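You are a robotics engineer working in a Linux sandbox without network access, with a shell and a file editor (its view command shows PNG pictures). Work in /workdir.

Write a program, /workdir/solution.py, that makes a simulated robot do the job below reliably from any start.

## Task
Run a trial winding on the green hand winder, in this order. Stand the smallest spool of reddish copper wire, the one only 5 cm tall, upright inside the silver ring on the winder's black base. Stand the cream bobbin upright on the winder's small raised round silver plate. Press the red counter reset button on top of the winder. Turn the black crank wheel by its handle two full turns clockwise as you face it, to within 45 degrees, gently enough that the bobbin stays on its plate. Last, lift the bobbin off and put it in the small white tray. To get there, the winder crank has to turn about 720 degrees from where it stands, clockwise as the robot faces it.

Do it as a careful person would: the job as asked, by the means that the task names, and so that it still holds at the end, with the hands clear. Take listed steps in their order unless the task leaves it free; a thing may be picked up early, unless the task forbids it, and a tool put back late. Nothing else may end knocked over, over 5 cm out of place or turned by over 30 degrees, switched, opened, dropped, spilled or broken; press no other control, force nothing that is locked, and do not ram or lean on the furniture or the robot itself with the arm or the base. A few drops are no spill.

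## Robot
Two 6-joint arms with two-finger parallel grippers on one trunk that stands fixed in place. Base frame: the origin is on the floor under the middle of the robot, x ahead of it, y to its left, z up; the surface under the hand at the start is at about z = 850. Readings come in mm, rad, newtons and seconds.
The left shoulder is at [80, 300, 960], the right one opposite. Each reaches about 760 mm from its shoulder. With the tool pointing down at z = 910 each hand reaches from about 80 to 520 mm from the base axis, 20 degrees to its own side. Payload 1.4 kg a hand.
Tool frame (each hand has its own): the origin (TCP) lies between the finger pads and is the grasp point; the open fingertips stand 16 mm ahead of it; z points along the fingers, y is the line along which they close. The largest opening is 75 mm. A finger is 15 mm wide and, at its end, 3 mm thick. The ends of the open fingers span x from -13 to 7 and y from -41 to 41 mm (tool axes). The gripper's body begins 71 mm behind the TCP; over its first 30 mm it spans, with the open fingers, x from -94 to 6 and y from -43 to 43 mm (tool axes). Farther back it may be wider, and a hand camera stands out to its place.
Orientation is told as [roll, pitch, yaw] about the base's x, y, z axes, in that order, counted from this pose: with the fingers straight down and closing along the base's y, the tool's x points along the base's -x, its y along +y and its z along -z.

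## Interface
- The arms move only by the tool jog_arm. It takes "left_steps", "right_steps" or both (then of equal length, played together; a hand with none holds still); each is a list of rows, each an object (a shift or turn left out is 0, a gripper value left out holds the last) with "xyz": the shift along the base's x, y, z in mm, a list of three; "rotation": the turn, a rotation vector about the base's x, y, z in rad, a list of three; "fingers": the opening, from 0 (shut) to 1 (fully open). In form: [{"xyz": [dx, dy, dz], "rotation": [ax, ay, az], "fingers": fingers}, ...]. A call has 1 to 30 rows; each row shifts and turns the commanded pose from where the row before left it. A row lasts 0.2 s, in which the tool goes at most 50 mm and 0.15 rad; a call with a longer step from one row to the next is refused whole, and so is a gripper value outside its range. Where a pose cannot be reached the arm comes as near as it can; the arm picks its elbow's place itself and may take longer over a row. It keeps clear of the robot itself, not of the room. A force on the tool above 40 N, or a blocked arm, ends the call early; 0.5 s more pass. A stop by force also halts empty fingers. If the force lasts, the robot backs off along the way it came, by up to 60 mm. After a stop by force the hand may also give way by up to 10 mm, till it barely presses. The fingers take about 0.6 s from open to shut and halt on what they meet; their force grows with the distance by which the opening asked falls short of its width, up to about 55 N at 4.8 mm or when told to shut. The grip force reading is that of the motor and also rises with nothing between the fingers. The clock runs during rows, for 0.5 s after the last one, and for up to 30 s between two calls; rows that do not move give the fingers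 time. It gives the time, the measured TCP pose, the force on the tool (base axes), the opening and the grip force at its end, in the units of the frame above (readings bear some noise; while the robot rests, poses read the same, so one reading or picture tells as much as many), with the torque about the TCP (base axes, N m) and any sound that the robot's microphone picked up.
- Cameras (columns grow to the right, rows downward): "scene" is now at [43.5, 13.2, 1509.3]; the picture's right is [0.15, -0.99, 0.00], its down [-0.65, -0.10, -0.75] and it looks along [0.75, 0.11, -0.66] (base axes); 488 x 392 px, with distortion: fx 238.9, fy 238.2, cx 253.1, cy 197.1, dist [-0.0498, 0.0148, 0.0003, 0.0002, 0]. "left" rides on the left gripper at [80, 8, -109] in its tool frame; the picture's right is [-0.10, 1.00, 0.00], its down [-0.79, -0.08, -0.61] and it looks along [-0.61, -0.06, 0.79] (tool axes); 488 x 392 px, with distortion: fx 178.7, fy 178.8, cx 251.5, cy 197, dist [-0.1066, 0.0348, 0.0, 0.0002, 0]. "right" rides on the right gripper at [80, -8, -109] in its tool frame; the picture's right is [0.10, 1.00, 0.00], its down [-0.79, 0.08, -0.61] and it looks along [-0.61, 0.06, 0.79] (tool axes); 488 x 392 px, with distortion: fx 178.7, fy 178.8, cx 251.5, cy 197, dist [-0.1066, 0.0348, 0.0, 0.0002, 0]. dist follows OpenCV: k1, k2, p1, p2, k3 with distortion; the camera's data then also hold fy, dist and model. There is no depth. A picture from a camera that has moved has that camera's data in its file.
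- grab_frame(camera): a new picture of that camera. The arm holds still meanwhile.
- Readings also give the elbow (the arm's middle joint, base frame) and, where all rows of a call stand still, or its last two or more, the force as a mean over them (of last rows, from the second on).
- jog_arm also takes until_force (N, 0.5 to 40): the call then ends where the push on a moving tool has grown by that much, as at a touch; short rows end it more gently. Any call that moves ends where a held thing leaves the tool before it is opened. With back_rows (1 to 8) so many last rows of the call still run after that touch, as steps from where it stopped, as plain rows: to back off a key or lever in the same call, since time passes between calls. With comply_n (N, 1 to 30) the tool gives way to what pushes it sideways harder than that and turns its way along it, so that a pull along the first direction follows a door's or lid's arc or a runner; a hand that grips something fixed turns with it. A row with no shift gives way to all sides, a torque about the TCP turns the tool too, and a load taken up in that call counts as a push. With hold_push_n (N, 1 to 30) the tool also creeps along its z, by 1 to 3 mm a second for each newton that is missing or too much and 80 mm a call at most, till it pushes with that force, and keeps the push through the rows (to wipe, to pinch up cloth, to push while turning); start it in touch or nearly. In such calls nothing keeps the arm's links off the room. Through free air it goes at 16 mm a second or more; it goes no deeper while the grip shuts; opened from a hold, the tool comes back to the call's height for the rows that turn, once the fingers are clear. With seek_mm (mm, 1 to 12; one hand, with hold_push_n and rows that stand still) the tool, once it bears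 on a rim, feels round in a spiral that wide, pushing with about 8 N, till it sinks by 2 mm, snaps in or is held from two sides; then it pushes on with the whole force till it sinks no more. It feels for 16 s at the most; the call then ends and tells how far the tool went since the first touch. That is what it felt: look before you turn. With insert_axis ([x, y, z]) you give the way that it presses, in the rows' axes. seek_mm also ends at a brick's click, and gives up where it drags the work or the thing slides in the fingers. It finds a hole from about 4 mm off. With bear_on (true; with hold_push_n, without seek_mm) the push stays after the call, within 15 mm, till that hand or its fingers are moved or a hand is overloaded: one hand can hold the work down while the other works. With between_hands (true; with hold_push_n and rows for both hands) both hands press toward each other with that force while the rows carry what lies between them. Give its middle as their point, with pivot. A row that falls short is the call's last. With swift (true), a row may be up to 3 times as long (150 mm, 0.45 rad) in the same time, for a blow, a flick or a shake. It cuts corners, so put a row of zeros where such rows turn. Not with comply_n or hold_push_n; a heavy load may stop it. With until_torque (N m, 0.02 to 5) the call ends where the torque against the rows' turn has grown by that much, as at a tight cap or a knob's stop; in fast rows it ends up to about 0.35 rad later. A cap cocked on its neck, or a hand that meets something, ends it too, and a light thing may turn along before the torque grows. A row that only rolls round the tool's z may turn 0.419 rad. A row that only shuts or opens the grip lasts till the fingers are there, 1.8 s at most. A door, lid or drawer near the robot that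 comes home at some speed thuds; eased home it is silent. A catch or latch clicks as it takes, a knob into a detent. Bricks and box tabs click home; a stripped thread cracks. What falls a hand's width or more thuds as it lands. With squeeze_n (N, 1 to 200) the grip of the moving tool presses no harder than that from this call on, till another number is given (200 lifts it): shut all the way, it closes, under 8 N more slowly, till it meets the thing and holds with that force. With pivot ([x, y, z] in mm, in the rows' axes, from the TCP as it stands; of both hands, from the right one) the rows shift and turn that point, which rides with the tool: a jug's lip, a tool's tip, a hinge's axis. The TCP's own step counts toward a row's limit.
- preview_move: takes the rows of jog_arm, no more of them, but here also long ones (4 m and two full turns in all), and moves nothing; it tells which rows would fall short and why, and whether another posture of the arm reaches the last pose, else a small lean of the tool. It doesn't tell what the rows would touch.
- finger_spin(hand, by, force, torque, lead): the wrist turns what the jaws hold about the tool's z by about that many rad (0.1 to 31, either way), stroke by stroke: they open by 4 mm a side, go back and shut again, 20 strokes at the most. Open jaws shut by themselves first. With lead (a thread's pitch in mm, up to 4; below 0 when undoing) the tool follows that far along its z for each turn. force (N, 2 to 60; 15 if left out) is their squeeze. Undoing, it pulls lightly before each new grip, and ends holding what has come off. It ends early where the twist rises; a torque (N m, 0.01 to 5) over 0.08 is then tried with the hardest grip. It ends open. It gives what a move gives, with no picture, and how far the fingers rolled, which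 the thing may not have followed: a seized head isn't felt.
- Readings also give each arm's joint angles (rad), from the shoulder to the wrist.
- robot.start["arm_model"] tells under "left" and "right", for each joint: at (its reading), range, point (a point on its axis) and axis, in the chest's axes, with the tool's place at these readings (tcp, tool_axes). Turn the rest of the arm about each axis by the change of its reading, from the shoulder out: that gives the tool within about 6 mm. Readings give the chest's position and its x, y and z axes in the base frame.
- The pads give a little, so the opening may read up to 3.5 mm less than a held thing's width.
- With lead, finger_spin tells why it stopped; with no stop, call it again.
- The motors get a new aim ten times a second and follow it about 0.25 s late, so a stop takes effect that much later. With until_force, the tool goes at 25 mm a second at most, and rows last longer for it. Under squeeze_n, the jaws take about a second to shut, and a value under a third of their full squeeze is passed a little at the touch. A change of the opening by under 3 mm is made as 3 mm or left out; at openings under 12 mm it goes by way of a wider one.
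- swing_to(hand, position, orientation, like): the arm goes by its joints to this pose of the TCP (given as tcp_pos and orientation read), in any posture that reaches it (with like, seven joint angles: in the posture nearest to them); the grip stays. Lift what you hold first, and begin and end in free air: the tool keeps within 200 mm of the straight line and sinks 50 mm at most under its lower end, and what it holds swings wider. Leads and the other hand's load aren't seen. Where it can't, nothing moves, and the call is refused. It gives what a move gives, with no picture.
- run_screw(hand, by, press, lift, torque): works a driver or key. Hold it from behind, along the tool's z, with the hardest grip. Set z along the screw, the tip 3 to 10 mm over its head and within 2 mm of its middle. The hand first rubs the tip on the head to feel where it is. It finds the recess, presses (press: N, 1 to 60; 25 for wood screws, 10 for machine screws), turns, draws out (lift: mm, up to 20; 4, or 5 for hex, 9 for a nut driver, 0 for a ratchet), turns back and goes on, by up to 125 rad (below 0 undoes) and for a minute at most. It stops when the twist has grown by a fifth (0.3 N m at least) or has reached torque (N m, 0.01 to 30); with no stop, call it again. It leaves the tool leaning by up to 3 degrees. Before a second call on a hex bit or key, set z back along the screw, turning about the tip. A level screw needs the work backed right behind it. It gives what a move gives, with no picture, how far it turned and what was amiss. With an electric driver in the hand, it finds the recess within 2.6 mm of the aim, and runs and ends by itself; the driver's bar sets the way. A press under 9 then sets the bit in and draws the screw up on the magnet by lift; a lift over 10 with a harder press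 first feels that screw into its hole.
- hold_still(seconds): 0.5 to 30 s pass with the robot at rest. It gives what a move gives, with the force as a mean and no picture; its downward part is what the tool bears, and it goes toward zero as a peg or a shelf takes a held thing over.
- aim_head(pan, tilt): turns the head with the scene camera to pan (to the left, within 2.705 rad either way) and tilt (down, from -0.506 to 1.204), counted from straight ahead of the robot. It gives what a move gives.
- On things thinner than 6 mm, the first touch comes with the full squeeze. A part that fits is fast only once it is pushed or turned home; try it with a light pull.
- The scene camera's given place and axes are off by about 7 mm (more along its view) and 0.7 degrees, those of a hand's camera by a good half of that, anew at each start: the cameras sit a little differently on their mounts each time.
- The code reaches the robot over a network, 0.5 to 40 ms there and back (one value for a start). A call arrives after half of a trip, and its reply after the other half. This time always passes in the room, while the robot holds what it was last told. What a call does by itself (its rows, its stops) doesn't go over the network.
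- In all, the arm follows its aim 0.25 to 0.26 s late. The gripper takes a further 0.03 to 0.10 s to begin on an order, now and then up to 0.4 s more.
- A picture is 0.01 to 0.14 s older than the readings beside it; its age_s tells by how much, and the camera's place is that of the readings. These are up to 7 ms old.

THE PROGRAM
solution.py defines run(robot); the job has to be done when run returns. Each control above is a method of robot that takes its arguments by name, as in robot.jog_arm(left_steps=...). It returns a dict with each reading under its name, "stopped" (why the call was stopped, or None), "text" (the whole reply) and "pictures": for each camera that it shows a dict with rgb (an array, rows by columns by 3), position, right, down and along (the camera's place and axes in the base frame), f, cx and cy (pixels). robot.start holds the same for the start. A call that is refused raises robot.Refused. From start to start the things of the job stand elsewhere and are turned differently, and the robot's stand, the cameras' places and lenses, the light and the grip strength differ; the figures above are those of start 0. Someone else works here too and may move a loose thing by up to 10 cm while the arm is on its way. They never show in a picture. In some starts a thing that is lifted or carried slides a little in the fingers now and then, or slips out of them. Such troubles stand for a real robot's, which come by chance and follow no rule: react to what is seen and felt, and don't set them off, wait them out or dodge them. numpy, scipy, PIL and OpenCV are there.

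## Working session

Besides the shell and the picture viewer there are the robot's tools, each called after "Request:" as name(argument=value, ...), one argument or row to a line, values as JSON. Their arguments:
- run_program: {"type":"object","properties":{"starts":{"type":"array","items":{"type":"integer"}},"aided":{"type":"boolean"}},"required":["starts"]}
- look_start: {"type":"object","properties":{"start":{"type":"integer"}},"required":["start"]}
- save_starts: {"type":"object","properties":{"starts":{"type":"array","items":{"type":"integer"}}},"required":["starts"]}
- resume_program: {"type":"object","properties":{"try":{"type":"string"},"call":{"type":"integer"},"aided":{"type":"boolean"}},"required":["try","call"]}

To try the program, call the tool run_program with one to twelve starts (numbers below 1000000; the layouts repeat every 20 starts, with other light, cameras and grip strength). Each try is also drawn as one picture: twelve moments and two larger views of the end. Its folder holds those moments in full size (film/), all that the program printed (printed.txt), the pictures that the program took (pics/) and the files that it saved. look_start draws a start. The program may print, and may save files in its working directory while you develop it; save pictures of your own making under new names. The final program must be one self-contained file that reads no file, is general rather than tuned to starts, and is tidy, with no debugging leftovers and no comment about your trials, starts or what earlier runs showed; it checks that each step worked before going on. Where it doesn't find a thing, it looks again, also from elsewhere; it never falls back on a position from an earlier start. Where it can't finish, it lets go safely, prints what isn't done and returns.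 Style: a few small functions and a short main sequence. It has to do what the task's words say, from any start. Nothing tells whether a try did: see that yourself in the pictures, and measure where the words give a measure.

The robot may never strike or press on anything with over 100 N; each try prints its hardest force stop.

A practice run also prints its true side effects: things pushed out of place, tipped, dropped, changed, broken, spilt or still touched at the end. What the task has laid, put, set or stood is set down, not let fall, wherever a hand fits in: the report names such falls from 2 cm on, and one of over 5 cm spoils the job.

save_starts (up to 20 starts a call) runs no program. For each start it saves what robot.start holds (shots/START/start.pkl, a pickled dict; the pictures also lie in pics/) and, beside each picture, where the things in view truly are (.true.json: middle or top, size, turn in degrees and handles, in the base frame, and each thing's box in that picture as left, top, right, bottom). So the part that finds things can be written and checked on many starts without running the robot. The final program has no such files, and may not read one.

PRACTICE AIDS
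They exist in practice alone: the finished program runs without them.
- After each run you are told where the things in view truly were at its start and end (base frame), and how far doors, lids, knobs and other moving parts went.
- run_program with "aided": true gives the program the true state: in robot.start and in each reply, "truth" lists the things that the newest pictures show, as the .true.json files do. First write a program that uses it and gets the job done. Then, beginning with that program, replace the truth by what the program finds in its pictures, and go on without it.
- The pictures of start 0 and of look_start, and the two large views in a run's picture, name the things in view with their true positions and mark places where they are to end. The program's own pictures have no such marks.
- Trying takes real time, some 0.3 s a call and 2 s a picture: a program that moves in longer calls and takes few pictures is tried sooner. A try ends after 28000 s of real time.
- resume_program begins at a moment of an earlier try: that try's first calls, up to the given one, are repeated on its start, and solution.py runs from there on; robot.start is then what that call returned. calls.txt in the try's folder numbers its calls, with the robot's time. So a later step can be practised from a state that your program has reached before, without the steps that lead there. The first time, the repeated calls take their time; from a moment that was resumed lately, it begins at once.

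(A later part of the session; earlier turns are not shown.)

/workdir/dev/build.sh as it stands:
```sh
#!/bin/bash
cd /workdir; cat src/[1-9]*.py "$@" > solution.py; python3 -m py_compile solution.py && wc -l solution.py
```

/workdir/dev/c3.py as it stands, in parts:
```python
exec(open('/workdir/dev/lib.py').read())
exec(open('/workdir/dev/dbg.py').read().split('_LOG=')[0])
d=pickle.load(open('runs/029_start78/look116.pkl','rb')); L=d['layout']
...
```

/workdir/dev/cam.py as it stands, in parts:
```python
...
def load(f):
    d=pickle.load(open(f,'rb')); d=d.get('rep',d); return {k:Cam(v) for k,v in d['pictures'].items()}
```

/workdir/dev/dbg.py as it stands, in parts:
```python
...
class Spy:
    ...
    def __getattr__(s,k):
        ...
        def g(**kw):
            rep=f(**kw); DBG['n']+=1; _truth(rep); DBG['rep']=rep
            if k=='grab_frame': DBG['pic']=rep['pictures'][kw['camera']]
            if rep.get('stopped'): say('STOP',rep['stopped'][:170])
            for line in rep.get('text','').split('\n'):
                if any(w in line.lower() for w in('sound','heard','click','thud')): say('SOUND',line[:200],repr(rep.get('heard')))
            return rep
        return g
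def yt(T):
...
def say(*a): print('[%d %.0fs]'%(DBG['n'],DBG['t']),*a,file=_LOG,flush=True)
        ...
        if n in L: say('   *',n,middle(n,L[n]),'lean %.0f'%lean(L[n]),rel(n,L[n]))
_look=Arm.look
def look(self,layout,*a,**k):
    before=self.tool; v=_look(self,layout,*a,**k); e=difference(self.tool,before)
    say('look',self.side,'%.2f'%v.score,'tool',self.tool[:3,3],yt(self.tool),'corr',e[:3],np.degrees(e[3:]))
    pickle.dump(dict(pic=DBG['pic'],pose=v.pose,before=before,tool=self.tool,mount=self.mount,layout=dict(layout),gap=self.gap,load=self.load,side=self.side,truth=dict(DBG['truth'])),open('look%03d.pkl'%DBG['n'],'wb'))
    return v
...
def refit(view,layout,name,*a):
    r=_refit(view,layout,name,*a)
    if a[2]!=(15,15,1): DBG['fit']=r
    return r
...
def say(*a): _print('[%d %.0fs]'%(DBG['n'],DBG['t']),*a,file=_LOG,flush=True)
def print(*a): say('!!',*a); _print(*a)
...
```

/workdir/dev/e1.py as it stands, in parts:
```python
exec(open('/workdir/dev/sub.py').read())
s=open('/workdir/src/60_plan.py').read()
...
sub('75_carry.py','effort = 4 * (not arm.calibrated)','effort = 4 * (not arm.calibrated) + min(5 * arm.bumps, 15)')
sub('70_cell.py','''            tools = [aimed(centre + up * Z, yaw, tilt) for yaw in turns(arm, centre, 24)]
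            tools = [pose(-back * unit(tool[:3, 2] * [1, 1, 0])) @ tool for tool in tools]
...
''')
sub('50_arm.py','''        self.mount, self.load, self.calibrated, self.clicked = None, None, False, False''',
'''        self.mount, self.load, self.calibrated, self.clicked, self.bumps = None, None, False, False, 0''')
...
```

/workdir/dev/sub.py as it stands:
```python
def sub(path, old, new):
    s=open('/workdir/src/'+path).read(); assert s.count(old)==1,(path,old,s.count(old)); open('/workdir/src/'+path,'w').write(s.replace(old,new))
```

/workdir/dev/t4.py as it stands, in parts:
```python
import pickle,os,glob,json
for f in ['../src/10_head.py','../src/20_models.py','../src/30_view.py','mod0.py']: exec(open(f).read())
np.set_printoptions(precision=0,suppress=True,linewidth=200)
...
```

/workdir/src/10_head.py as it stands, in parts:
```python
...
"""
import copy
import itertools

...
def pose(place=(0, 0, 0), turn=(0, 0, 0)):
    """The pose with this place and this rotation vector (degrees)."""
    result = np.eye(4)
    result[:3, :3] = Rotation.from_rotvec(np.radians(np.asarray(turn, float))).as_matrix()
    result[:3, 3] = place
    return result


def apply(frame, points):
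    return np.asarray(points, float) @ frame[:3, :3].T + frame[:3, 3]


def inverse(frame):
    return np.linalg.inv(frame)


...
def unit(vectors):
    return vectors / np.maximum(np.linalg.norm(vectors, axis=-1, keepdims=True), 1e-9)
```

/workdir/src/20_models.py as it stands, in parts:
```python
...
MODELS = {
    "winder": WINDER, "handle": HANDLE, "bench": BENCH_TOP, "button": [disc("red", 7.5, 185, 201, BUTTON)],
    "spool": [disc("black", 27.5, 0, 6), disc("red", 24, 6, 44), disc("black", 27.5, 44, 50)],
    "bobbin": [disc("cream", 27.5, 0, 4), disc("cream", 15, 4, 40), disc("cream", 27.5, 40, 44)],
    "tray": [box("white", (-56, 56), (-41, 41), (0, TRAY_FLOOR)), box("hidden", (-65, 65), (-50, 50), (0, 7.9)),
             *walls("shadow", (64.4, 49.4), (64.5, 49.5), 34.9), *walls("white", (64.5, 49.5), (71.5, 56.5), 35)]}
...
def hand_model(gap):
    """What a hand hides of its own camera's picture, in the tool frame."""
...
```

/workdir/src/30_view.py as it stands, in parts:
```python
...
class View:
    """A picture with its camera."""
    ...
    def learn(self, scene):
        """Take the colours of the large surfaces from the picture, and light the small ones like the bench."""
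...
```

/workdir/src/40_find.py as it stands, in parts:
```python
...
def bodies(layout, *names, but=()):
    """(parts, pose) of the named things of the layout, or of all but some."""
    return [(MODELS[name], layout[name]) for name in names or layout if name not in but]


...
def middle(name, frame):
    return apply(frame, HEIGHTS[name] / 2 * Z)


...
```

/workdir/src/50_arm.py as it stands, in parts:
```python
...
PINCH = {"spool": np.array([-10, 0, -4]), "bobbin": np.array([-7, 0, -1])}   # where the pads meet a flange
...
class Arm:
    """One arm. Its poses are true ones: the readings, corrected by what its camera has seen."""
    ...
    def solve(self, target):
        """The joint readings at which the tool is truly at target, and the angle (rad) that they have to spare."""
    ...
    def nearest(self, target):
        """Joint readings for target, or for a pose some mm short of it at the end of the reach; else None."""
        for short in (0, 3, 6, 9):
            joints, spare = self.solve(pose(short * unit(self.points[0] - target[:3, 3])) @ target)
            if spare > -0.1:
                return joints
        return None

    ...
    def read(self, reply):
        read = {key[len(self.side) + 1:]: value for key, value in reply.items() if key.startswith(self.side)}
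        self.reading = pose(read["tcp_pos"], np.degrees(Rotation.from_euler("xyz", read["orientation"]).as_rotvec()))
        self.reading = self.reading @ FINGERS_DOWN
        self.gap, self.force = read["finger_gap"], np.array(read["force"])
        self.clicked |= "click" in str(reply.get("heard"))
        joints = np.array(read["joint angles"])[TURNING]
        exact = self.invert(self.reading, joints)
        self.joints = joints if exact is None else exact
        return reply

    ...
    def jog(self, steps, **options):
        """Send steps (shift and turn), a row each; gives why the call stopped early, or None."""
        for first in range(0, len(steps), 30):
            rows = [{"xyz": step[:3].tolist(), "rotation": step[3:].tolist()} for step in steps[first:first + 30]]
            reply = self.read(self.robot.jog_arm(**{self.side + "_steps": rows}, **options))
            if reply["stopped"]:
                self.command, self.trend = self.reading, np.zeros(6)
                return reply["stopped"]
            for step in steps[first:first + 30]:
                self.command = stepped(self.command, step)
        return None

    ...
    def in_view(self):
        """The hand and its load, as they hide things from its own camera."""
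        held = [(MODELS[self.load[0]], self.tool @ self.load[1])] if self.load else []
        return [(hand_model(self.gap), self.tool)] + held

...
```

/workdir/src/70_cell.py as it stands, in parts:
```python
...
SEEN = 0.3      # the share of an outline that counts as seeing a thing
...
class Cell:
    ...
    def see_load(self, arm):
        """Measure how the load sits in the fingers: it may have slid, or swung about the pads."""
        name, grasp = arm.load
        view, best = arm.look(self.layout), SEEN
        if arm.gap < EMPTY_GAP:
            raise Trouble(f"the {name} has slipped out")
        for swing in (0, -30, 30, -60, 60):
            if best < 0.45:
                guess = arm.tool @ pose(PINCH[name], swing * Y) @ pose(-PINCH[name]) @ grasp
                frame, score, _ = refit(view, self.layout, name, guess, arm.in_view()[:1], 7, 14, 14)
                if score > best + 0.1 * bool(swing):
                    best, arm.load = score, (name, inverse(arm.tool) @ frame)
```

```bash
cd /workdir; python3 - <<'E'
exec(open('/workdir/dev/sub.py').read())
sub('50_arm.py','''        """Joint readings for target, or for a pose some mm short of it at the end of the reach; else None."""
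        for short in (0, 3, 6, 9):
            joints, spare = self.solve(pose(short * unit(self.points[0] - target[:3, 3])) @ target)
            if spare > -0.1:
                return joints''','''        """Joint readings for target, or for a pose some mm short of it if that keeps the elbow bent; else None."""
        for short in range(0, 21, 2):
            joints, spare = self.solve(pose(short * unit(self.points[0] - target[:3, 3])) @ target)
            if spare > -0.1 and joints[2] > 0.55:
                return joints''')
sub('50_arm.py','''            if reply["stopped"]:
                self.command, self.trend = self.reading, np.zeros(6)
                return reply["stopped"]
''','''            stopped = reply["stopped"] or next((line for line in reply["text"].split("\\n") if "out of reach" in line), None)
            if stopped:
                self.command, self.trend = self.reading, np.zeros(6)
                return stopped
''')
sub('70_cell.py','''        for swing in (0, -30, 30, -60, 60):
            if best < 0.45:
                guess = arm.tool @ pose(PINCH[name], swing * Y) @ pose(-PINCH[name]) @ grasp
                frame, score, _ = refit(view, self.layout, name, guess, arm.in_view()[:1], 7, 14, 14)
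                if score > best + 0.1 * bool(swing):''','''        for swing, drop in itertools.product((0, -30, 30, -60, 60), (0, 10, 20)):
            if best < 0.45:
                guess = pose(-drop * Z) @ arm.tool @ pose(PINCH[name], swing * Y) @ pose(-PINCH[name]) @ grasp
                frame, score, _ = refit(view, self.layout, name, guess, arm.in_view()[:1], 7, 14, 14)
                if score > best + 0.1 * bool(swing or drop):''')
E
cat > dev/ld.py <<'E'
exec(open('/workdir/dev/lib.py').read())
from multiprocessing import Pool
NAMES={'spool':'copper wire spool','bobbin':'coil bobbin'}
def job(f):
    d=pickle.load(open(f,'rb'))
    if not d['load'] or d['gap']<25: return None
    name,grasp=d['load']; L=d['layout']; v=View(d['pic']); v.pose=d['pose']; hand=[(hand_model(d['gap']),d['tool'])]
    v.learn(bodies(L)+hand+[(MODELS[name],d['tool']@grasp)])
    T=d['truth']; t=T.get(NAMES[name]); c=T.get('winder crank')
    if not t or t['n']!=int(f[-7:-4]): return None
    err=lambda fr: apply(inverse(L['winder']),middle(name,fr))-(np.array(t['centre'])-[*c['pivot'][:2],850])
    out=[]
    for drops in((0,),(0,10,20)):
        best,fr=SEEN,d['tool']@grasp; t0=time.time()
        for swing,drop in itertools.product((0,-30,30,-60,60),drops):
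            if best<0.45:
                g=pose(-drop*Z)@d['tool']@pose(PINCH[name],swing*Y)@pose(-PINCH[name])@grasp
                frame,score,_=refit(v,L,name,g,hand,7,14,14)
                if score>best+0.1*bool(swing or drop): best,fr=score,frame
        out.append((best,err(fr),time.time()-t0))
        if best>=0.45: return None
    return '%s %s  old %.2f %s  new %.2f %s %.1fs'%(f[5:],name,out[0][0],out[0][1],out[1][0],out[1][1],out[1][2])
fs=sorted(glob.glob('runs/02[7-9]_*/look*.pkl'))
with Pool(2) as p: print('\n'.join(x for x in p.map(job,fs,8) if x))
E
sed -i 's/        if best>=0.45: return None/        if best>=0.45 and drops==(0,): return None/' dev/ld.py; time python3 dev/ld.py
```

```text
027_start58/look269.pkl bobbin  old 0.45 [-4.8  0.4  0.2]  new 0.45 [-4.8  0.4  0.2] 1.6s
027_start59/look265.pkl bobbin  old 0.43 [-9.1 -3.9  4.8]  new 0.43 [-9.1 -3.9  4.8] 1.5s
027_start65/look255.pkl bobbin  old 0.44 [ 1.8 -2.2 -0.3]  new 0.44 [ 1.8 -2.2 -0.3] 1.6s
027_start65/look257.pkl bobbin  old 0.43 [ 1.8 -3.   0.4]  new 0.43 [ 1.8 -3.   0.4] 1.6s
027_start74/look069.pkl bobbin  old 0.44 [0.4 0.1 0.4]  new 0.44 [0.4 0.1 0.4] 1.6s
027_start74/look239.pkl bobbin  old 0.36 [1.1 0.6 0. ]  new 0.36 [1.1 0.6 0. ] 1.6s
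027_start74/look245.pkl bobbin  old 0.44 [-4.6  0.1 -0.1]  new 0.44 [-4.6  0.1 -0.1] 1.6s
027_start74/look248.pkl bobbin  old 0.44 [-7.   1.2 -1.8]  new 0.44 [-7.   1.2 -1.8] 1.6s
027_start74/look250.pkl bobbin  old 0.44 [-9.2  1.4 -1.6]  new 0.44 [-9.2  1.4 -1.6] 1.5s
028_start56/look245.pkl bobbin  old 0.44 [1.  1.6 0.2]  new 0.44 [1.  1.6 0.2] 1.6s
028_start56/look248.pkl bobbin  old 0.38 [-3.   0.7 -1.7]  new 0.38 [-3.   0.7 -1.7] 1.6s
028_start56/look250.pkl bobbin  old 0.40 [-3.3  0.1 -2.1]  new 0.40 [-3.3  0.1 -2.1] 1.7s
028_start56/look253.pkl bobbin  old 0.42 [-0.5 -0.2 -0. ]  new 0.42 [-0.5 -0.2 -0. ] 1.6s
028_start56/look255.pkl bobbin  old 0.43 [-0.6  0.8 -0.8]  new 0.43 [-0.6  0.8 -0.8] 1.6s
028_start76/look259.pkl bobbin  old 0.43 [-2.4 -2.  -0.4]  new 0.43 [-2.4 -2.  -0.4] 1.7s
028_start76/look261.pkl bobbin  old 0.41 [-3.5 -1.1  0.1]  new 0.41 [-3.5 -1.1  0.1] 1.8s
028_start78/look268.pkl bobbin  old 0.33 [ 0.3 -2.3  1. ]  new 0.33 [ 0.3 -2.3  1. ] 1.7s
028_start78/look271.pkl bobbin  old 0.42 [ 1.2 -2.7  0.5]  new 0.42 [ 1.2 -2.7  0.5] 1.7s
028_start78/look273.pkl bobbin  old 0.43 [-0.2 -1.8  0.3]  new 0.43 [-0.2 -1.8  0.3] 1.7s
028_start78/look276.pkl bobbin  old 0.35 [ 0.1 -1.8  0.7]  new 0.35 [ 0.1 -1.8  0.7] 1.7s
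028_start78/look278.pkl bobbin  old 0.35 [ 0.  -2.   0.6]  new 0.35 [ 0.  -2.   0.6] 1.7s
028_start82/look248.pkl bobbin  old 0.40 [-2.5 -3.5  3.3]  new 0.40 [-2.5 -3.5  3.3] 1.7s
028_start82/look251.pkl bobbin  old 0.40 [-3.2 -4.8  3.8]  new 0.40 [-3.2 -4.8  3.8] 1.7s
028_start82/look253.pkl bobbin  old 0.42 [-3.2 -4.7  3.6]  new 0.42 [-3.2 -4.7  3.6] 1.7s
028_start82/look256.pkl bobbin  old 0.43 [-3.4 -5.2  3.1]  new 0.43 [-3.4 -5.2  3.1] 1.8s
028_start82/look258.pkl bobbin  old 0.42 [-3.5 -5.   3.8]  new 0.42 [-3.5 -5.   3.8] 1.7s
028_start85/look247.pkl bobbin  old 0.40 [ 0.7 -0.8  1.9]  new 0.40 [ 0.7 -0.8  1.9] 1.7s
028_start85/look249.pkl bobbin  old 0.38 [ 0.5 -0.9  1.8]  new 0.38 [ 0.5 -0.9  1.8] 1.7s
029_start61/look238.pkl bobbin  old 0.40 [-0.9 -0.2 -0.7]  new 0.40 [-0.9 -0.2 -0.7] 1.7s
029_start61/look250.pkl bobbin  old 0.44 [ 2.4 -2.5  1.8]  new 0.44 [ 2.4 -2.5  1.8] 1.5s
029_start61/look252.pkl bobbin  old 0.45 [ 3.4 -2.8  2. ]  new 0.45 [ 3.4 -2.8  2. ] 1.5s
029_start64/look234.pkl bobbin  old 0.43 [1.3 0.8 0.3]  new 0.43 [1.3 0.8 0.3] 1.8s
029_start64/look238.pkl bobbin  old 0.42 [ 1.6 -0.4  0.9]  new 0.42 [ 1.6 -0.4  0.9] 1.8s
029_start64/look246.pkl bobbin  old 0.44 [-3.5  1.2  0.8]  new 0.44 [-3.5  1.2  0.8] 1.7s
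029_start64/look248.pkl bobbin  old 0.41 [-4.1  1.7  0.6]  new 0.41 [-4.1  1.7  0.6] 1.6s
029_start68/look296.pkl bobbin  old 0.40 [ 1.4 -3.  -1.7]  new 0.40 [ 1.4 -3.  -1.7] 1.6s
029_start69/look256.pkl bobbin  old 0.45 [-2.5  2.9 -1.4]  new 0.45 [-2.5  2.9 -1.4] 1.6s
029_start71/look063.pkl bobbin  old 0.30 [-6.1  0.4 19.6]  new 0.51 [-4.5  1.2  0. ] 0.3s
029_start71/look066.pkl bobbin  old 0.30 [-7.3 -4.7 18.9]  new 0.50 [-0.3 -0.5 -0. ] 0.3s
029_start71/look073.pkl bobbin  old 0.30 [-5.1 -3.  19.3]  new 0.47 [ 0.6  0.2 -0.2] 0.2s
029_start71/look077.pkl bobbin  old 0.30 [-5.  -2.4 18.8]  new 0.60 [ 0.2  0.6 -0.4] 0.2s
029_start71/look089.pkl bobbin  old 0.30 [ 4.6 -9.  11.2]  new 0.66 [-4.3 -2.2 -3.5] 0.2s
029_start71/look093.pkl bobbin  old 0.30 [-2.1 -1.3 18.1]  new 0.62 [ 0.5  0.6 -0.2] 0.2s
029_start71/look276.pkl bobbin  old 0.43 [-4.7 -2.4  0.2]  new 0.43 [-4.7 -2.4  0.2] 1.6s
029_start72/look239.pkl bobbin  old 0.41 [-1.1  2.2 -0.9]  new 0.41 [-1.1  2.2 -0.9] 1.5s
029_start78/look336.pkl bobbin  old 0.30 [ 0.4 -1.6 -0. ]  new 0.30 [ 0.4 -1.6 -0. ] 1.6s
029_start78/look339.pkl bobbin  old 0.41 [ 2.5 -1.7 -0.2]  new 0.41 [ 2.5 -1.7 -0.2] 1.6s
029_start78/look341.pkl bobbin  old 0.36 [ 0.7 -1.7  0.7]  new 0.36 [ 0.7 -1.7  0.7] 1.6s
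029_start78/look344.pkl bobbin  old 0.30 [ 0.1  1.1 -0.2]  new 0.30 [ 0.1  1.1 -0.2] 1.7s
029_start78/look346.pkl bobbin  old 0.30 [0.1 1.2 0.7]  new 0.30 [0.1 1.2 0.7] 1.6s
real	1m13.723s
user	2m15.314s
sys	0m0.656s
```

```bash
cd /workdir; python3 - <<'E'
exec(open('/workdir/dev/sub.py').read())
sub('50_arm.py','''next((line for line in reply["text"].split("\\n") if "out of reach" in line), None)''','''("a pose was out of reach" if "out of reach" in reply["text"] else None)''')
sub('10_head.py','import copy\n','')
sub('50_arm.py','''self.gap, self.force = read["finger_gap"], np.array(read["force"])''','''self.gap = read["finger_gap"]''')
s=open('dev/dbg.py').read()
s=s.replace("_look=Arm.look\n","""_read=Arm.read
def read(self,reply):
    self.force=np.array(reply[self.side+'_force']); return _read(self,reply)
Arm.read=read
_look=Arm.look
""",1).replace("            for line in rep.get('text','').split('\\n'):\n","            for line in rep.get('text','').split('\\n'):\n                if 'reach' in line or 'short' in line: say('REACH',line[:200])\n")
s=s.replace("'corr',e[:3],np.degrees(e[3:]))","'corr',e[:3],np.degrees(e[3:]),'el %.2f'%self.joints[2])")
open('dev/dbg.py','w').write(s)
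E
awk 'length>120{print FILENAME": "FNR": "length}' src/*.py; dev/build.sh dev/dbg.py
```

```text
1580 solution.py
```

Request:
run_program(
  starts=[78,98,118,58,71,96],
  aided=true,
)

```text
start 78: the program ran to its end; ended at 848 s after 459 calls; force stops 0; side effects: none; picture: runs/032_start78/film.png
truly, at the start (base frame, mm): copper wire spool middle [508.0, -376.0, 875.0], turned 112.0 degrees; spool stand top [740.0, -185.0, 862.0], turned -90.0 degrees; coil bobbin middle [597.0, -102.0, 872.0], turned -136.0 degrees; winder plate top [730.0, -20.0, 912.0], turned -90.0 degrees; winder crank middle [622.0, 144.0, 945.0], turned to 0.0 degrees (shut 0.0, open 360.0); counting tray middle [523.0, -231.0, 867.0], turned 21.0 degrees; winding card middle [510.0, 460.0, 850.0], its own corners [[400.0, 526.0, 850.0], [410.0, 379.0, 850.0], [620.0, 394.0, 850.0], [610.0, 541.0, 850.0]], 100% lying open; bobbins drawer middle [549.0, -700.0, 708.0], slid to 0.0 (shut 0.0, open 390.0); damp stator middle [550.0, -840.0, 886.0], turned -90.0 degrees; wedges drawer middle [549.0, -700.0, 573.0], slid to 0.0 (shut 0.0, open 390.0)
truly, at the end (base frame, mm): copper wire spool middle [734.0, -182.0, 887.0], turned 128.0 degrees; spool stand top [740.0, -185.0, 862.0], turned -90.0 degrees; coil bobbin middle [524.0, -236.0, 877.0], turned 130.0 degrees; winder plate top [730.0, -20.0, 912.0], turned -129.0 degrees; winder crank middle [622.0, 144.0, 945.0], turned to 715.1 degrees (shut 0.0, open 360.0); counting tray middle [523.0, -231.0, 867.0], turned 21.0 degrees; winding card middle [510.0, 460.0, 850.0], its own corners [[400.0, 526.0, 850.0], [410.0, 379.0, 850.0], [620.0, 394.0, 850.0], [610.0, 541.0, 850.0]], 100%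 lying open; damp stator middle [550.0, -840.0, 886.0], turned -90.0 degrees; bobbins drawer middle [549.0, -700.0, 708.0], slid to 0.0 (shut 0.0, open 390.0)
truly, parts that move: winder crank turns from 0 (shut) to 360 (open) degrees: 0 at the start, 0 to 715.1 on the way, 715.1 at the end; bobbins drawer slides from 0 (shut) to 390 (open) mm: 0 at the start, 0 to 0 on the way, 0 at the end; wedges drawer slides from 0 (shut) to 390 (open) mm: 0 at the start, 0 to 0 on the way, 0 at the end; winding spindle turns from 0 (shut) to 360 (open) degrees: 0 at the start, 0 to 5720.9 on the way, 5720.9 at the end; counter reset button slides from 0 (shut) to 4 (open) mm: -0 at the start, -0 to 3.5 on the way, -0 at the end
Trouble: the spool doesn't come to stand on the ring
Trouble: the spool is not where it was

start 98: the program ran to its end; ended at 534 s after 271 calls; force stops 0; side effects: none; picture: runs/032_start98/film.png
truly, at the start (base frame, mm): copper wire spool middle [508.0, -376.0, 875.0], turned 112.0 degrees; spool stand top [740.0, -185.0, 862.0], turned -90.0 degrees; coil bobbin middle [597.0, -102.0, 872.0], turned -136.0 degrees; winder plate top [730.0, -20.0, 912.0], turned -90.0 degrees; winder crank middle [622.0, 144.0, 945.0], turned to 0.0 degrees (shut 0.0, open 360.0); counting tray middle [523.0, -231.0, 867.0], turned 21.0 degrees; winding card middle [510.0, 460.0, 850.0], its own corners [[400.0, 526.0, 850.0], [410.0, 379.0, 850.0], [620.0, 394.0, 850.0], [610.0, 541.0, 850.0]], 100% lying open; bobbins drawer middle [549.0, -700.0, 708.0], slid to 0.0 (shut 0.0, open 390.0); damp stator middle [550.0, -840.0, 886.0], turned -90.0 degrees; wedges drawer middle [549.0, -700.0, 573.0], slid to 0.0 (shut 0.0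, open 390.0)
truly, at the end (base frame, mm): copper wire spool middle [739.0, -184.0, 887.0], turned 107.0 degrees; spool stand top [740.0, -185.0, 862.0], turned -90.0 degrees; coil bobbin middle [733.0, -24.0, 934.0], turned 155.0 degrees; winder plate top [730.0, -20.0, 912.0], turned -144.0 degrees; winder crank middle [622.0, 144.0, 946.0], turned to 713.2 degrees (shut 0.0, open 360.0); counting tray middle [523.0, -231.0, 867.0], turned 21.0 degrees; winding card middle [510.0, 460.0, 850.0], its own corners [[400.0, 526.0, 850.0], [410.0, 379.0, 850.0], [620.0, 394.0, 850.0], [610.0, 541.0, 850.0]], 100% lying open; bobbins drawer middle [549.0, -700.0, 708.0], slid to 0.0 (shut 0.0, open 390.0)
truly, parts that move: winder crank turns from 0 (shut) to 360 (open) degrees: 0 at the start, 0 to 713.5 on the way, 713.2 at the end; bobbins drawer slides from 0 (shut) to 390 (open) mm: 0 at the start, 0 to 0 on the way, 0 at the end; wedges drawer slides from 0 (shut) to 390 (open) mm: 0 at the start, 0 to 0 on the way, 0 at the end; winding spindle turns from 0 (shut) to 360 (open) degrees: 0 at the start, 0 to 5708.2 on the way, 5705.8 at the end; counter reset button slides from 0 (shut) to 4 (open) mm: -0 at the start, -0 to 2.6 on the way, -0 at the end
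Trouble: no hand can take the bobbin
Trouble: no hand can take the bobbin
Trouble: no hand can take the bobbin
Trouble: no hand can take the bobbin
Trouble: no hand can take the bobbin
Trouble: no hand can take the bobbin
Trouble: no hand can take the bobbin
Trouble: no hand can take the bobbin
Trouble: no hand can take the bobbin
Trouble: no hand can take the bobbin
Trouble: no hand can take the bobbin
Trouble: no hand can take the bobbin
Not done: put the bobbin in the tray

start 118: the program ran to its end; ended at 1850 s after 1036 calls; force stops 0; side effects: none; picture: runs/032_start118/film.png
truly, at the start (base frame, mm): copper wire spool middle [508.0, -376.0, 875.0], turned 112.0 degrees; spool stand top [740.0, -185.0, 862.0], turned -90.0 degrees; coil bobbin middle [597.0, -102.0, 872.0], turned -136.0 degrees; winder plate top [730.0, -20.0, 912.0], turned -90.0 degrees; counter reset button middle [700.0, 95.0, 1047.0], slid to -0.0 (shut 0.0, open 4.0); winder crank middle [622.0, 144.0, 945.0], turned to 0.0 degrees (shut 0.0, open 360.0); counting tray middle [523.0, -231.0, 867.0], turned 21.0 degrees; winding card middle [510.0, 460.0, 850.0], its own corners [[400.0, 526.0, 850.0], [410.0, 379.0, 850.0], [620.0, 394.0, 850.0], [610.0, 541.0, 850.0]], 100% lying open; bobbins drawer middle [549.0, -700.0, 708.0], slid to 0.0 (shut 0.0, open 390.0); damp stator middle [550.0, -840.0, 886.0], turned -90.0 degrees; wedges drawer middle [549.0, -700.0, 573.0], slid to 0.0 (shut 0.0, open 390.0)
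truly, at the end (base frame, mm): copper wire spool middle [740.0, -181.0, 887.0], turned 90.0 degrees; spool stand top [740.0, -185.0, 862.0], turned -90.0 degrees; coil bobbin middle [524.0, -238.0, 877.0], turned 147.0 degrees; winder plate top [730.0, -20.0, 912.0], turned -112.0 degrees; counter reset button middle [700.0, 95.0, 1047.0], slid to -0.0 (shut 0.0, open 4.0); winder crank middle [622.0, 144.0, 945.0], turned to 717.3 degrees (shut 0.0, open 360.0); counting tray middle [523.0, -231.0, 867.0], turned 21.0 degrees; winding card middle [510.0, 460.0, 850.0], its own corners [[400.0, 526.0, 850.0], [410.0, 379.0, 850.0], [620.0, 394.0, 850.0], [610.0, 541.0, 850.0]], 100% lying open; bobbins drawer middle [549.0, -700.0, 708.0], slid to 0.0 (shut 0.0, open 390.0)
truly, parts that move: counter reset button slides from 0 (shut) to 4 (open) mm: -0 at the start, -0 to 3.5 on the way, -0 at the end; winder crank turns from 0 (shut) to 360 (open) degrees: 0 at the start, 0 to 717.3 on the way, 717.3 at the end; bobbins drawer slides from 0 (shut) to 390 (open) mm: 0 at the start, 0 to 0 on the way, 0 at the end; wedges drawer slides from 0 (shut) to 390 (open) mm: 0 at the start, 0 to 0 on the way, 0 at the end; winding spindle turns from 0 (shut) to 360 (open) degrees: 0 at the start, -0.3 to 5738.2 on the way, 5738.2 at the end
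Trouble: the spool is not where it was
Trouble: the spool doesn't come to stand on the ring
Trouble: the spool doesn't come to stand on the ring
Trouble: the spool doesn't come to stand on the ring
Trouble: the spool doesn't come to stand on the ring
Trouble: the spool doesn't come to stand on the ring
Trouble: the spool doesn't come to stand on the ring
Trouble: the spool doesn't come to stand on the ring

start 58: the program ran to its end; ended at 511 s after 277 calls; force stops 0; side effects: none; picture: runs/032_start58/film.png
truly, at the start (base frame, mm): copper wire spool middle [508.0, -376.0, 875.0], turned 112.0 degrees; spool stand top [740.0, -185.0, 862.0], turned -90.0 degrees; coil bobbin middle [597.0, -102.0, 872.0], turned -136.0 degrees; winder plate top [730.0, -20.0, 912.0], turned -90.0 degrees; counter reset button middle [700.0, 95.0, 1047.0], slid to -0.0 (shut 0.0, open 4.0); winder crank middle [622.0, 144.0, 945.0], turned to 0.0 degrees (shut 0.0, open 360.0); counting tray middle [523.0, -231.0, 867.0], turned 21.0 degrees; winding card middle [510.0, 460.0, 850.0], its own corners [[400.0, 526.0, 850.0], [410.0, 379.0, 850.0], [620.0, 394.0, 850.0], [610.0, 541.0, 850.0]], 100% lying open; bobbins drawer middle [549.0, -700.0, 708.0], slid to 0.0 (shut 0.0, open 390.0); damp stator middle [550.0, -840.0, 886.0], turned -90.0 degrees; wedges drawer middle [549.0, -700.0, 573.0], slid to 0.0 (shut 0.0, open 390.0)
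truly, at the end (base frame, mm): copper wire spool middle [733.0, -184.0, 887.0], turned 107.0 degrees; spool stand top [740.0, -185.0, 862.0], turned -90.0 degrees; coil bobbin middle [522.0, -237.0, 877.0], turned 97.0 degrees; winder plate top [730.0, -20.0, 912.0], turned -135.0 degrees; winder crank middle [622.0, 144.0, 946.0], turned to 714.4 degrees (shut 0.0, open 360.0); counting tray middle [517.0, -234.0, 867.0], turned 23.0 degrees; winding card middle [510.0, 460.0, 850.0], its own corners [[400.0, 526.0, 850.0], [410.0, 379.0, 850.0], [620.0, 394.0, 850.0], [610.0, 541.0, 850.0]], 100% lying open; damp stator middle [550.0, -840.0, 886.0], turned -90.0 degrees; bobbins drawer middle [549.0, -700.0, 708.0], slid to 0.0 (shut 0.0, open 390.0)
truly, parts that move: counter reset button slides from 0 (shut) to 4 (open) mm: -0 at the start, -0 to -0 on the way, -0 at the end; winder crank turns from 0 (shut) to 360 (open) degrees: 0 at the start, 0 to 714.5 on the way, 714.4 at the end; bobbins drawer slides from 0 (shut) to 390 (open) mm: 0 at the start, 0 to 0 on the way, 0 at the end; wedges drawer slides from 0 (shut) to 390 (open) mm: 0 at the start, 0 to 0 on the way, 0 at the end; winding spindle turns from 0 (shut) to 360 (open) degrees: 0 at the start, 0 to 5715.7 on the way, 5715.4 at the end
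Trouble: a pose was out of reach

start 71: the program ran to its end; ended at 456 s after 261 calls; force stops 0; side effects: none; picture: runs/032_start71/film.png
truly, at the start (base frame, mm): copper wire spool middle [522.0, -92.0, 875.0], turned 148.0 degrees; spool stand top [690.0, -185.0, 862.0], turned -90.0 degrees; coil bobbin middle [493.0, 59.0, 872.0], turned 128.0 degrees; winder plate top [680.0, -20.0, 912.0], turned -90.0 degrees; counter reset button middle [650.0, 95.0, 1047.0], slid to -0.0 (shut 0.0, open 4.0); winder crank middle [572.0, 144.0, 945.0], turned to 0.0 degrees (shut 0.0, open 360.0); counting tray middle [374.0, -113.0, 867.0], turned 44.0 degrees; winding card middle [460.0, 460.0, 850.0], its own corners [[350.0, 526.0, 850.0], [360.0, 379.0, 850.0], [570.0, 394.0, 850.0], [560.0, 541.0, 850.0]], 100% lying open; damp stator middle [500.0, -606.0, 886.0], turned -90.0 degrees; winding spindle middle [680.0, -20.0, 908.0], turned to 0.0 degrees (shut 0.0, open 360.0)
truly, at the end (base frame, mm): copper wire spool middle [691.0, -186.0, 887.0], turned 151.0 degrees; spool stand top [690.0, -185.0, 862.0], turned -90.0 degrees; coil bobbin middle [374.0, -115.0, 877.0], turned 61.0 degrees; winder plate top [680.0, -20.0, 912.0], turned -133.0 degrees; counter reset button middle [650.0, 95.0, 1047.0], slid to -0.0 (shut 0.0, open 4.0); winder crank middle [572.0, 144.0, 946.0], turned to 714.6 degrees (shut 0.0, open 360.0); counting tray middle [374.0, -113.0, 867.0], turned 44.0 degrees; winding card middle [460.0, 460.0, 850.0], its own corners [[350.0, 526.0, 850.0], [360.0, 379.0, 850.0], [570.0, 394.0, 850.0], [560.0, 541.0, 850.0]], 100% lying open; damp stator middle [500.0, -606.0, 886.0], turned -90.0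 degrees; stator middle [500.0, -756.0, 886.0], turned -90.0 degrees; bobbins drawer middle [499.0, -700.0, 708.0], slid to 0.0 (shut 0.0, open 390.0)
truly, parts that move: counter reset button slides from 0 (shut) to 4 (open) mm: -0 at the start, -0 to 3.5 on the way, -0 at the end; winder crank turns from 0 (shut) to 360 (open) degrees: 0 at the start, 0 to 714.6 on the way, 714.6 at the end; winding spindle turns from 0 (shut) to 360 (open) degrees: 0 at the start, 0 to 5717 on the way, 5717 at the end; bobbins drawer slides from 0 (shut) to 390 (open) mm: 0 at the start, 0 to 0 on the way, 0 at the end

start 96: the program ran to its end; ended at 510 s after 276 calls; force stops 0; side effects: none; picture: runs/032_start96/film.png
truly, at the start (base frame, mm): copper wire spool middle [539.0, 23.0, 875.0], turned -157.0 degrees; spool stand top [740.0, -135.0, 862.0], turned -90.0 degrees; coil bobbin middle [530.0, 108.0, 872.0], turned 98.0 degrees; winder plate top [730.0, 30.0, 912.0], turned -90.0 degrees; winder crank middle [622.0, 194.0, 945.0], turned to 0.0 degrees (shut 0.0, open 360.0); counting tray middle [392.0, 111.0, 867.0], turned -90.0 degrees; winding card middle [510.0, 510.0, 850.0], its own corners [[400.0, 576.0, 850.0], [410.0, 429.0, 850.0], [620.0, 444.0, 850.0], [610.0, 591.0, 850.0]], 100% lying open; damp stator middle [550.0, -578.0, 886.0], turned -90.0 degrees; bobbins drawer middle [549.0, -650.0, 708.0], slid to 0.0 (shut 0.0, open 390.0); winding spindle middle [730.0, 30.0, 908.0], turned to 0.0 degrees (shut 0.0, open 360.0)
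truly, at the end (base frame, mm): copper wire spool middle [738.0, -135.0, 887.0], turned -178.0 degrees; spool stand top [740.0, -135.0, 862.0], turned -90.0 degrees; coil bobbin middle [392.0, 108.0, 877.0], turned 21.0 degrees; winder plate top [730.0, 30.0, 912.0], turned -165.0 degrees; winder crank middle [622.0, 194.0, 946.0], turned to 710.7 degrees (shut 0.0, open 360.0); counting tray middle [392.0, 111.0, 867.0], turned -90.0 degrees; winding card middle [510.0, 510.0, 850.0], its own corners [[400.0, 576.0, 850.0], [410.0, 429.0, 850.0], [620.0, 444.0, 850.0], [610.0, 591.0, 850.0]], 100% lying open; damp stator middle [550.0, -578.0, 886.0], turned -90.0 degrees; stator middle [550.0, -728.0, 886.0], turned -90.0 degrees; bobbins drawer middle [549.0, -650.0, 708.0], slid to 0.0 (shut 0.0, open 390.0)
truly, parts that move: winder crank turns from 0 (shut) to 360 (open) degrees: 0 at the start, 0 to 710.7 on the way, 710.7 at the end; bobbins drawer slides from 0 (shut) to 390 (open) mm: 0 at the start, 0 to 0 on the way, 0 at the end; winding spindle turns from 0 (shut) to 360 (open) degrees: 0 at the start, 0 to 5685.9 on the way, 5685.3 at the end; counter reset button slides from 0 (shut) to 4 (open) mm: -0 at the start, -0 to 0.2 on the way, -0 at the end
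```

```bash
cd /workdir; grep -v "stroke" runs/032_start98/log.txt | cut -c1-175 | sed -n '1,22p'; echo ...; grep -v "stroke" runs/032_start98/log.txt | cut -c1-175 | grep -A14 "== read_crank" | tail -18
```

```text
[5 12s] head (-0.1, 0.85) True
[5 12s]    find tray 0.69 lean 0
[5 12s]    locate tray True [ 518.2 -231.4  867.6] lean 0 err [-1.7 -2.5  0.6] tilt 0 (n5)
[5 12s]    find spool 0.62 lean 0
[5 12s]    locate spool True [ 502.3 -375.3  875. ] lean 0 err [-0.2 -1.7  0. ] tilt 0 (n5)
[5 12s]    find bobbin 0.65 lean 0
[5 12s]    locate bobbin True [ 595.9 -103.3  872. ] lean 0 err [-0.2 -2.2  0. ] tilt 0 (n5)
[5 12s] == deliver spool ring
[5 12s] == pick spool ring
[9 29s] mount right True [-4.   3.6  8. ]
[12 31s] look right 0.37 tool [ 436.2  -83.1 1093.1] [23.9 61.8  2.4] corr [-11.4   2.7  18.5] [ 3.8 -1.9 -0.8] el 1.79
[14 33s] look right 0.51 tool [ 434.5  -81.  1091. ] [23.7 62.2  1.9] corr [-1.7  2.1 -2.1] [-0.3 -0.5 -0.2] el 1.79
[18 52s] head (-0.1, 0.85) True
[18 52s]    locate tray True [ 518.2 -231.4  867.6] lean 0 err [-1.7 -2.5  0.6] tilt 0 (n18)
[18 52s]    locate bobbin True [ 595.9 -103.3  872. ] lean 0 err [-0.2 -2.2  0. ] tilt 0 (n18)
[20 54s] look right 0.52 tool [ 459.1 -364.8  944.7] [-10.2  52.    1.2] corr [-0.4  2.9  1.1] [ 0.7 -0.4 -0.3] el 2.18
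[20 54s]    see spool 0.67 302 shift [6.6 1.5 0.2] lean 0.6 err [ 6.5 -0.   0.3] tilt 0 (n20)
[23 58s] look right 0.43 tool [ 505.2 -373.4  907.3] [-10.2  52.    0.5] corr [-1.9  0.2 -3.4] [ 0.8  0.7 -0.3] el 2.07
[23 58s]    see spool 0.55 352 shift [-2.   3.3 -2.7] lean 1.3 err [ 4.4  3.3 -2.5] tilt 0 (n23)
[27 61s] look right 0.00 tool [ 505.6 -370.1  886.2] [-9.6 52.3 -0.2] corr [0.7 0.3 0.7] [-0.1 -0.2  0. ] el 2.11
[27 61s]    see spool 0.49 362 shift [ 2.3 -0.1 -0.6] lean 1.0 err [ 6.7  3.2 -3.1] tilt 0 (n27)
[30 65s] == set_down right ring
...
[137 234s] look left 0.50 tool [566.4  94.6 965.3] [-1.2 48.4  0.2] corr [-1.  -2.9  0.3] [ 0.1  0.1 -0.3] el 1.40
[182 325s]    settle 4 3 4 [ 1.1 -0.1 -0. ] [-0.1 -0.4 -0. ]
[190 339s]    settle 4 3 4 [-0.7  1.8  0.3] [0.2 0.1 0.1]
[218 394s] == read_crank
[223 410s] look right 0.40 tool [ 591.3  -50.5 1011.6] [68.5 62.2  0.4] corr [ 0.6 -0.3  0.4] [0.2 0.2 0. ] el 0.82
[223 410s]    crank 711.8 {'centre': [622.0, 144.0, 946.0], 'now': 713.2, 'n': 223}
[225 411s] look right 0.43 tool [ 591.8  -50.3 1011.8] [68.7 62.2  0.5] corr [0.5 0.1 0.2] [-0.   0.1  0.1] el 0.82
[225 411s]    see bobbin 0.44 192 shift [-1.3 -3.   0. ] lean 0.5 err [ 1.8  1.4 -0.3] tilt 0 (n225)
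[225 411s] == deliver bobbin tray
[225 411s] == pick bobbin tray
[225 411s] !! Trouble: no hand can take the bobbin
[225 411s] == free_hands
[231 430s] head (-0.1, 0.85) True
[231 430s]    locate tray True [ 518.2 -231.4  867.6] lean 0 err [-1.7 -2.5  0.6] tilt 0 (n231)
[231 430s]    locate bobbin True [736.6 -21.1 933.6] lean 1 err [ 3.1  4.5 -0.4] tilt 0 (n231)
[231 430s] == deliver spool ring
[231 430s] == deliver bobbin tray
[231 430s] == pick bobbin tray
```

```bash
cd /workdir; grep -v "stroke" runs/032_start118/log.txt | grep "==\|!!\|load\|see \|REACH" | cut -c1-150 | sed -n '1,50p'; echo; grep -B6 -A6 "REACH" runs/032_start58/log.txt | cut -c1-175
```

```text
[5 12s] == deliver spool ring
[5 12s] == pick spool ring
[20 52s]    see spool 0.01 232 shift None lean 0.3 err [ 47.9 -27.4  -5.2] tilt 0 (n20)
[20 52s] !! Trouble: the spool is not where it was
[20 52s] == free_hands
[25 63s] == deliver spool ring
[28 68s] == pick spool ring
[34 88s]    see spool 0.68 287 shift [0.5 2.2 0.9] lean 0.4 err [3.7 0.1 1.6] tilt 0 (n34)
[37 91s]    see spool 0.63 415 shift [-1.7 -0.3  0.7] lean 1.2 err [ 2.  -0.2  2.3] tilt 0 (n37)
[40 94s]    see spool 0.66 420 shift [ 1.5  0.8 -0.9] lean 1.5 err [3.5 0.6 1.4] tilt 0 (n40)
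[43 98s] == set_down right ring
[45 100s]    load spool 0.69 335 gap 55.5 top in tool [-9.9  0.3 -1.9] lean 0.7 err [ 1.9 -1.8  1.3] tilt 0 (n45)
[47 102s]    load spool 0.69 332 gap 55.5 top in tool [-9.9  0.4 -1.8] lean 1.0 err [ 1.4 -1.1  0.1] tilt 0 (n47)
[50 107s]    load spool 0.63 310 gap 55.5 top in tool [-10.    0.4  -1.5] lean 1.7 err [-1.1 -1.2  0.8] tilt 1 (n50)
[52 108s]    load spool 0.63 312 gap 55.5 top in tool [-10.1   0.4  -1.3] lean 1.3 err [0.7 0.1 1.7] tilt 1 (n52)
[55 111s]    load spool 0.52 320 gap 55.5 top in tool [-10.1   0.6  -1.1] lean 0.7 err [ 1.7 -0.5  1.3] tilt 1 (n55)
[62 120s]    see spool 0.68 327 shift [0.6 0.1 0.2] lean 0.5 err [-1.3 -2.1  0.2] tilt 0 (n62)
[62 120s] == pick spool ring
[68 146s]    see spool 0.71 282 shift [-0.4  0.1 -0.6] lean 0.3 err [-1.7 -2.1 -0.3] tilt 0 (n68)
[71 150s]    see spool 0.56 397 shift [0.1 2.7 0.1] lean 1.3 err [-1.6  0.7 -0.2] tilt 0 (n71)
[74 152s]    see spool 0.58 357 shift [0.3 0.4 0. ] lean 0.7 err [-1.3  1.  -0.2] tilt 0 (n74)
[77 157s] == set_down right ring
[79 158s]    load spool 0.64 312 gap 55.6 top in tool [-11.7   0.3  -2.7] lean 1.1 err [-1.8 -0.8 -1.1] tilt 0 (n79)
[81 160s]    load spool 0.63 317 gap 55.6 top in tool [-11.8   0.4  -2.5] lean 1.0 err [-0.4 -0.2 -0. ] tilt 0 (n81)
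[84 163s]    load spool 0.66 302 gap 55.6 top in tool [-11.7   0.2  -2.7] lean 0.5 err [-0.1 -0.7 -2.3] tilt 1 (n84)
[87 165s]    load spool 0.56 320 gap 55.6 top in tool [-11.7   0.5  -2.6] lean 0.7 err [ 0.6 -0.4 -2.3] tilt 1 (n87)
[89 166s]    load spool 0.56 320 gap 55.6 top in tool [-11.8   0.5  -2.4] lean 1.0 err [ 0.8 -0.4 -2.5] tilt 1 (n89)
[96 175s]    see spool 0.70 267 shift [ 1.9 -2.5 -0.5] lean 0.4 err [ 0.  -1.7 -0.5] tilt 0 (n96)
[96 175s] == pick spool ring
[102 202s]    see spool 0.71 275 shift [0.8 1.4 0.6] lean 0.4 err [ 0.8 -0.3  0.1] tilt 0 (n102)
[105 206s]    see spool 0.56 392 shift [-2.8  1.  -0.2] lean 0.9 err [-1.9  0.6 -0.1] tilt 0 (n105)
[108 208s]    see spool 0.57 317 shift [ 0.6  0.3 -0.4] lean 0.8 err [-1.4  1.  -0.5] tilt 0 (n108)
[111 213s] == set_down right ring
[113 214s]    load spool 0.64 310 gap 55.5 top in tool [-10.7   0.1  -2.2] lean 1.5 err [-0.8 -0.3 -1.1] tilt 0 (n113)
[115 216s]    load spool 0.64 312 gap 55.6 top in tool [-10.6   0.1  -2.7] lean 0.6 err [1.8 0.3 0.3] tilt 0 (n115)
[118 219s]    load spool 0.65 312 gap 55.6 top in tool [-10.7   0.2  -2.3] lean 0.5 err [ 0.2 -0.2 -2.3] tilt 1 (n118)
[121 222s]    load spool 0.54 320 gap 55.6 top in tool [-10.7   0.2  -2.4] lean 1.2 err [ 0.1  0.3 -2.2] tilt 2 (n121)
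[123 223s]    load spool 0.55 315 gap 55.6 top in tool [-10.6   0.2  -2.5] lean 1.1 err [-0.   0.2 -2.3] tilt 2 (n123)
[130 232s]    see spool 0.69 280 shift [ 1.  -2.9 -0.7] lean 0.4 err [ 0.1 -2.1 -0.7] tilt 0 (n130)
[130 232s] !! Trouble: the spool doesn't come to stand on the ring
[130 232s] == free_hands
[135 243s] == deliver spool ring
[135 243s] == pick spool ring
[141 278s]    see spool 0.69 235 shift [-0.7 -0.6  0.2] lean 0.4 err [-0.6 -2.7 -0.5] tilt 0 (n141)
[144 282s]    see spool 0.53 325 shift [-2.4  1.9 -0.5] lean 1.4 err [-3.  -0.9 -1. ] tilt 0 (n144)
[147 285s]    see spool 0.57 320 shift [ 0.6  0.1 -0.3] lean 0.3 err [-2.4 -0.8 -1.3] tilt 0 (n147)
[150 289s] == set_down right ring
[152 290s]    load spool 0.64 315 gap 55.4 top in tool [-11.2   0.4  -3.4] lean 0.8 err [-2.9 -1.8 -2. ] tilt 0 (n152)
[154 293s]    load spool 0.65 315 gap 55.4 top in tool [-11.2   0.3  -3.1] lean 0.7 err [-1.4 -0.6 -1.6] tilt 0 (n154)
[157 295s]    load spool 0.64 310 gap 55.4 top in tool [-11.2   0.4  -3.4] lean 0.2 err [ 0.5 -1.1 -2.5] tilt 0 (n157)

[36 80s] look right 0.62 tool [ 728.6 -178.4  948.7] [-14.1  65.8  -0.4] corr [-4.9 -4.2 -6.2] [-0.7  0.4 -0.3] el 0.64
[36 80s]    load spool 0.72 327 gap 55.5 top in tool [-11.6   0.1  -3.8] lean 12.1 err [ 1.2 -0.1  0.9] tilt 13 (n36)
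[39 83s] look right 0.34 tool [ 735.5 -176.4  903.3] [-13.   64.6  -0.5] corr [-0.9 -2.1 -0.3] [ 0.1 -0.3  0.9] el 0.58
[39 83s]    load spool 0.75 165 gap 55.5 top in tool [-9.9 -0.1 -6. ] lean 11.6 err [ 0.4 -0.5 -0.2] tilt 12 (n39)
[41 84s] look right 0.34 tool [ 735.6 -176.6  903.2] [-12.8  64.7  -0.5] corr [ 0.1 -0.2 -0.1] [ 0.  -0.   0.2] el 0.58
[41 84s]    load spool 0.75 165 gap 55.5 top in tool [-9.8 -0.1 -6.1] lean 11.6 err [ 0.4 -0.7 -0.3] tilt 12 (n41)
[44 88s] REACH right hand out of reach, approached as far as the arm can: row 1 (row 1: the arm is stretched; short by 0.0 mm and 0.07 rad)
[46 89s] REACH right hand out of reach, approached as far as the arm can: row 1 (row 1: the arm is stretched; short by 17.0 mm and 0.0 rad)
[46 89s] !! Trouble: a pose was out of reach
[46 89s] == free_hands
[53 106s] head (-0.1, 0.85) True
[53 106s]    locate tray True [ 528.7 -223.3  867.6] lean 0 err [4.2 2.4 0.6] tilt 0 (n53)
[53 106s]    find spool 0.36 lean 90
[53 106s]    locate spool True [ 755.3 -167.7  889.5] lean 90 err [14.9  7.7  2.5] tilt 0 (n53)
```

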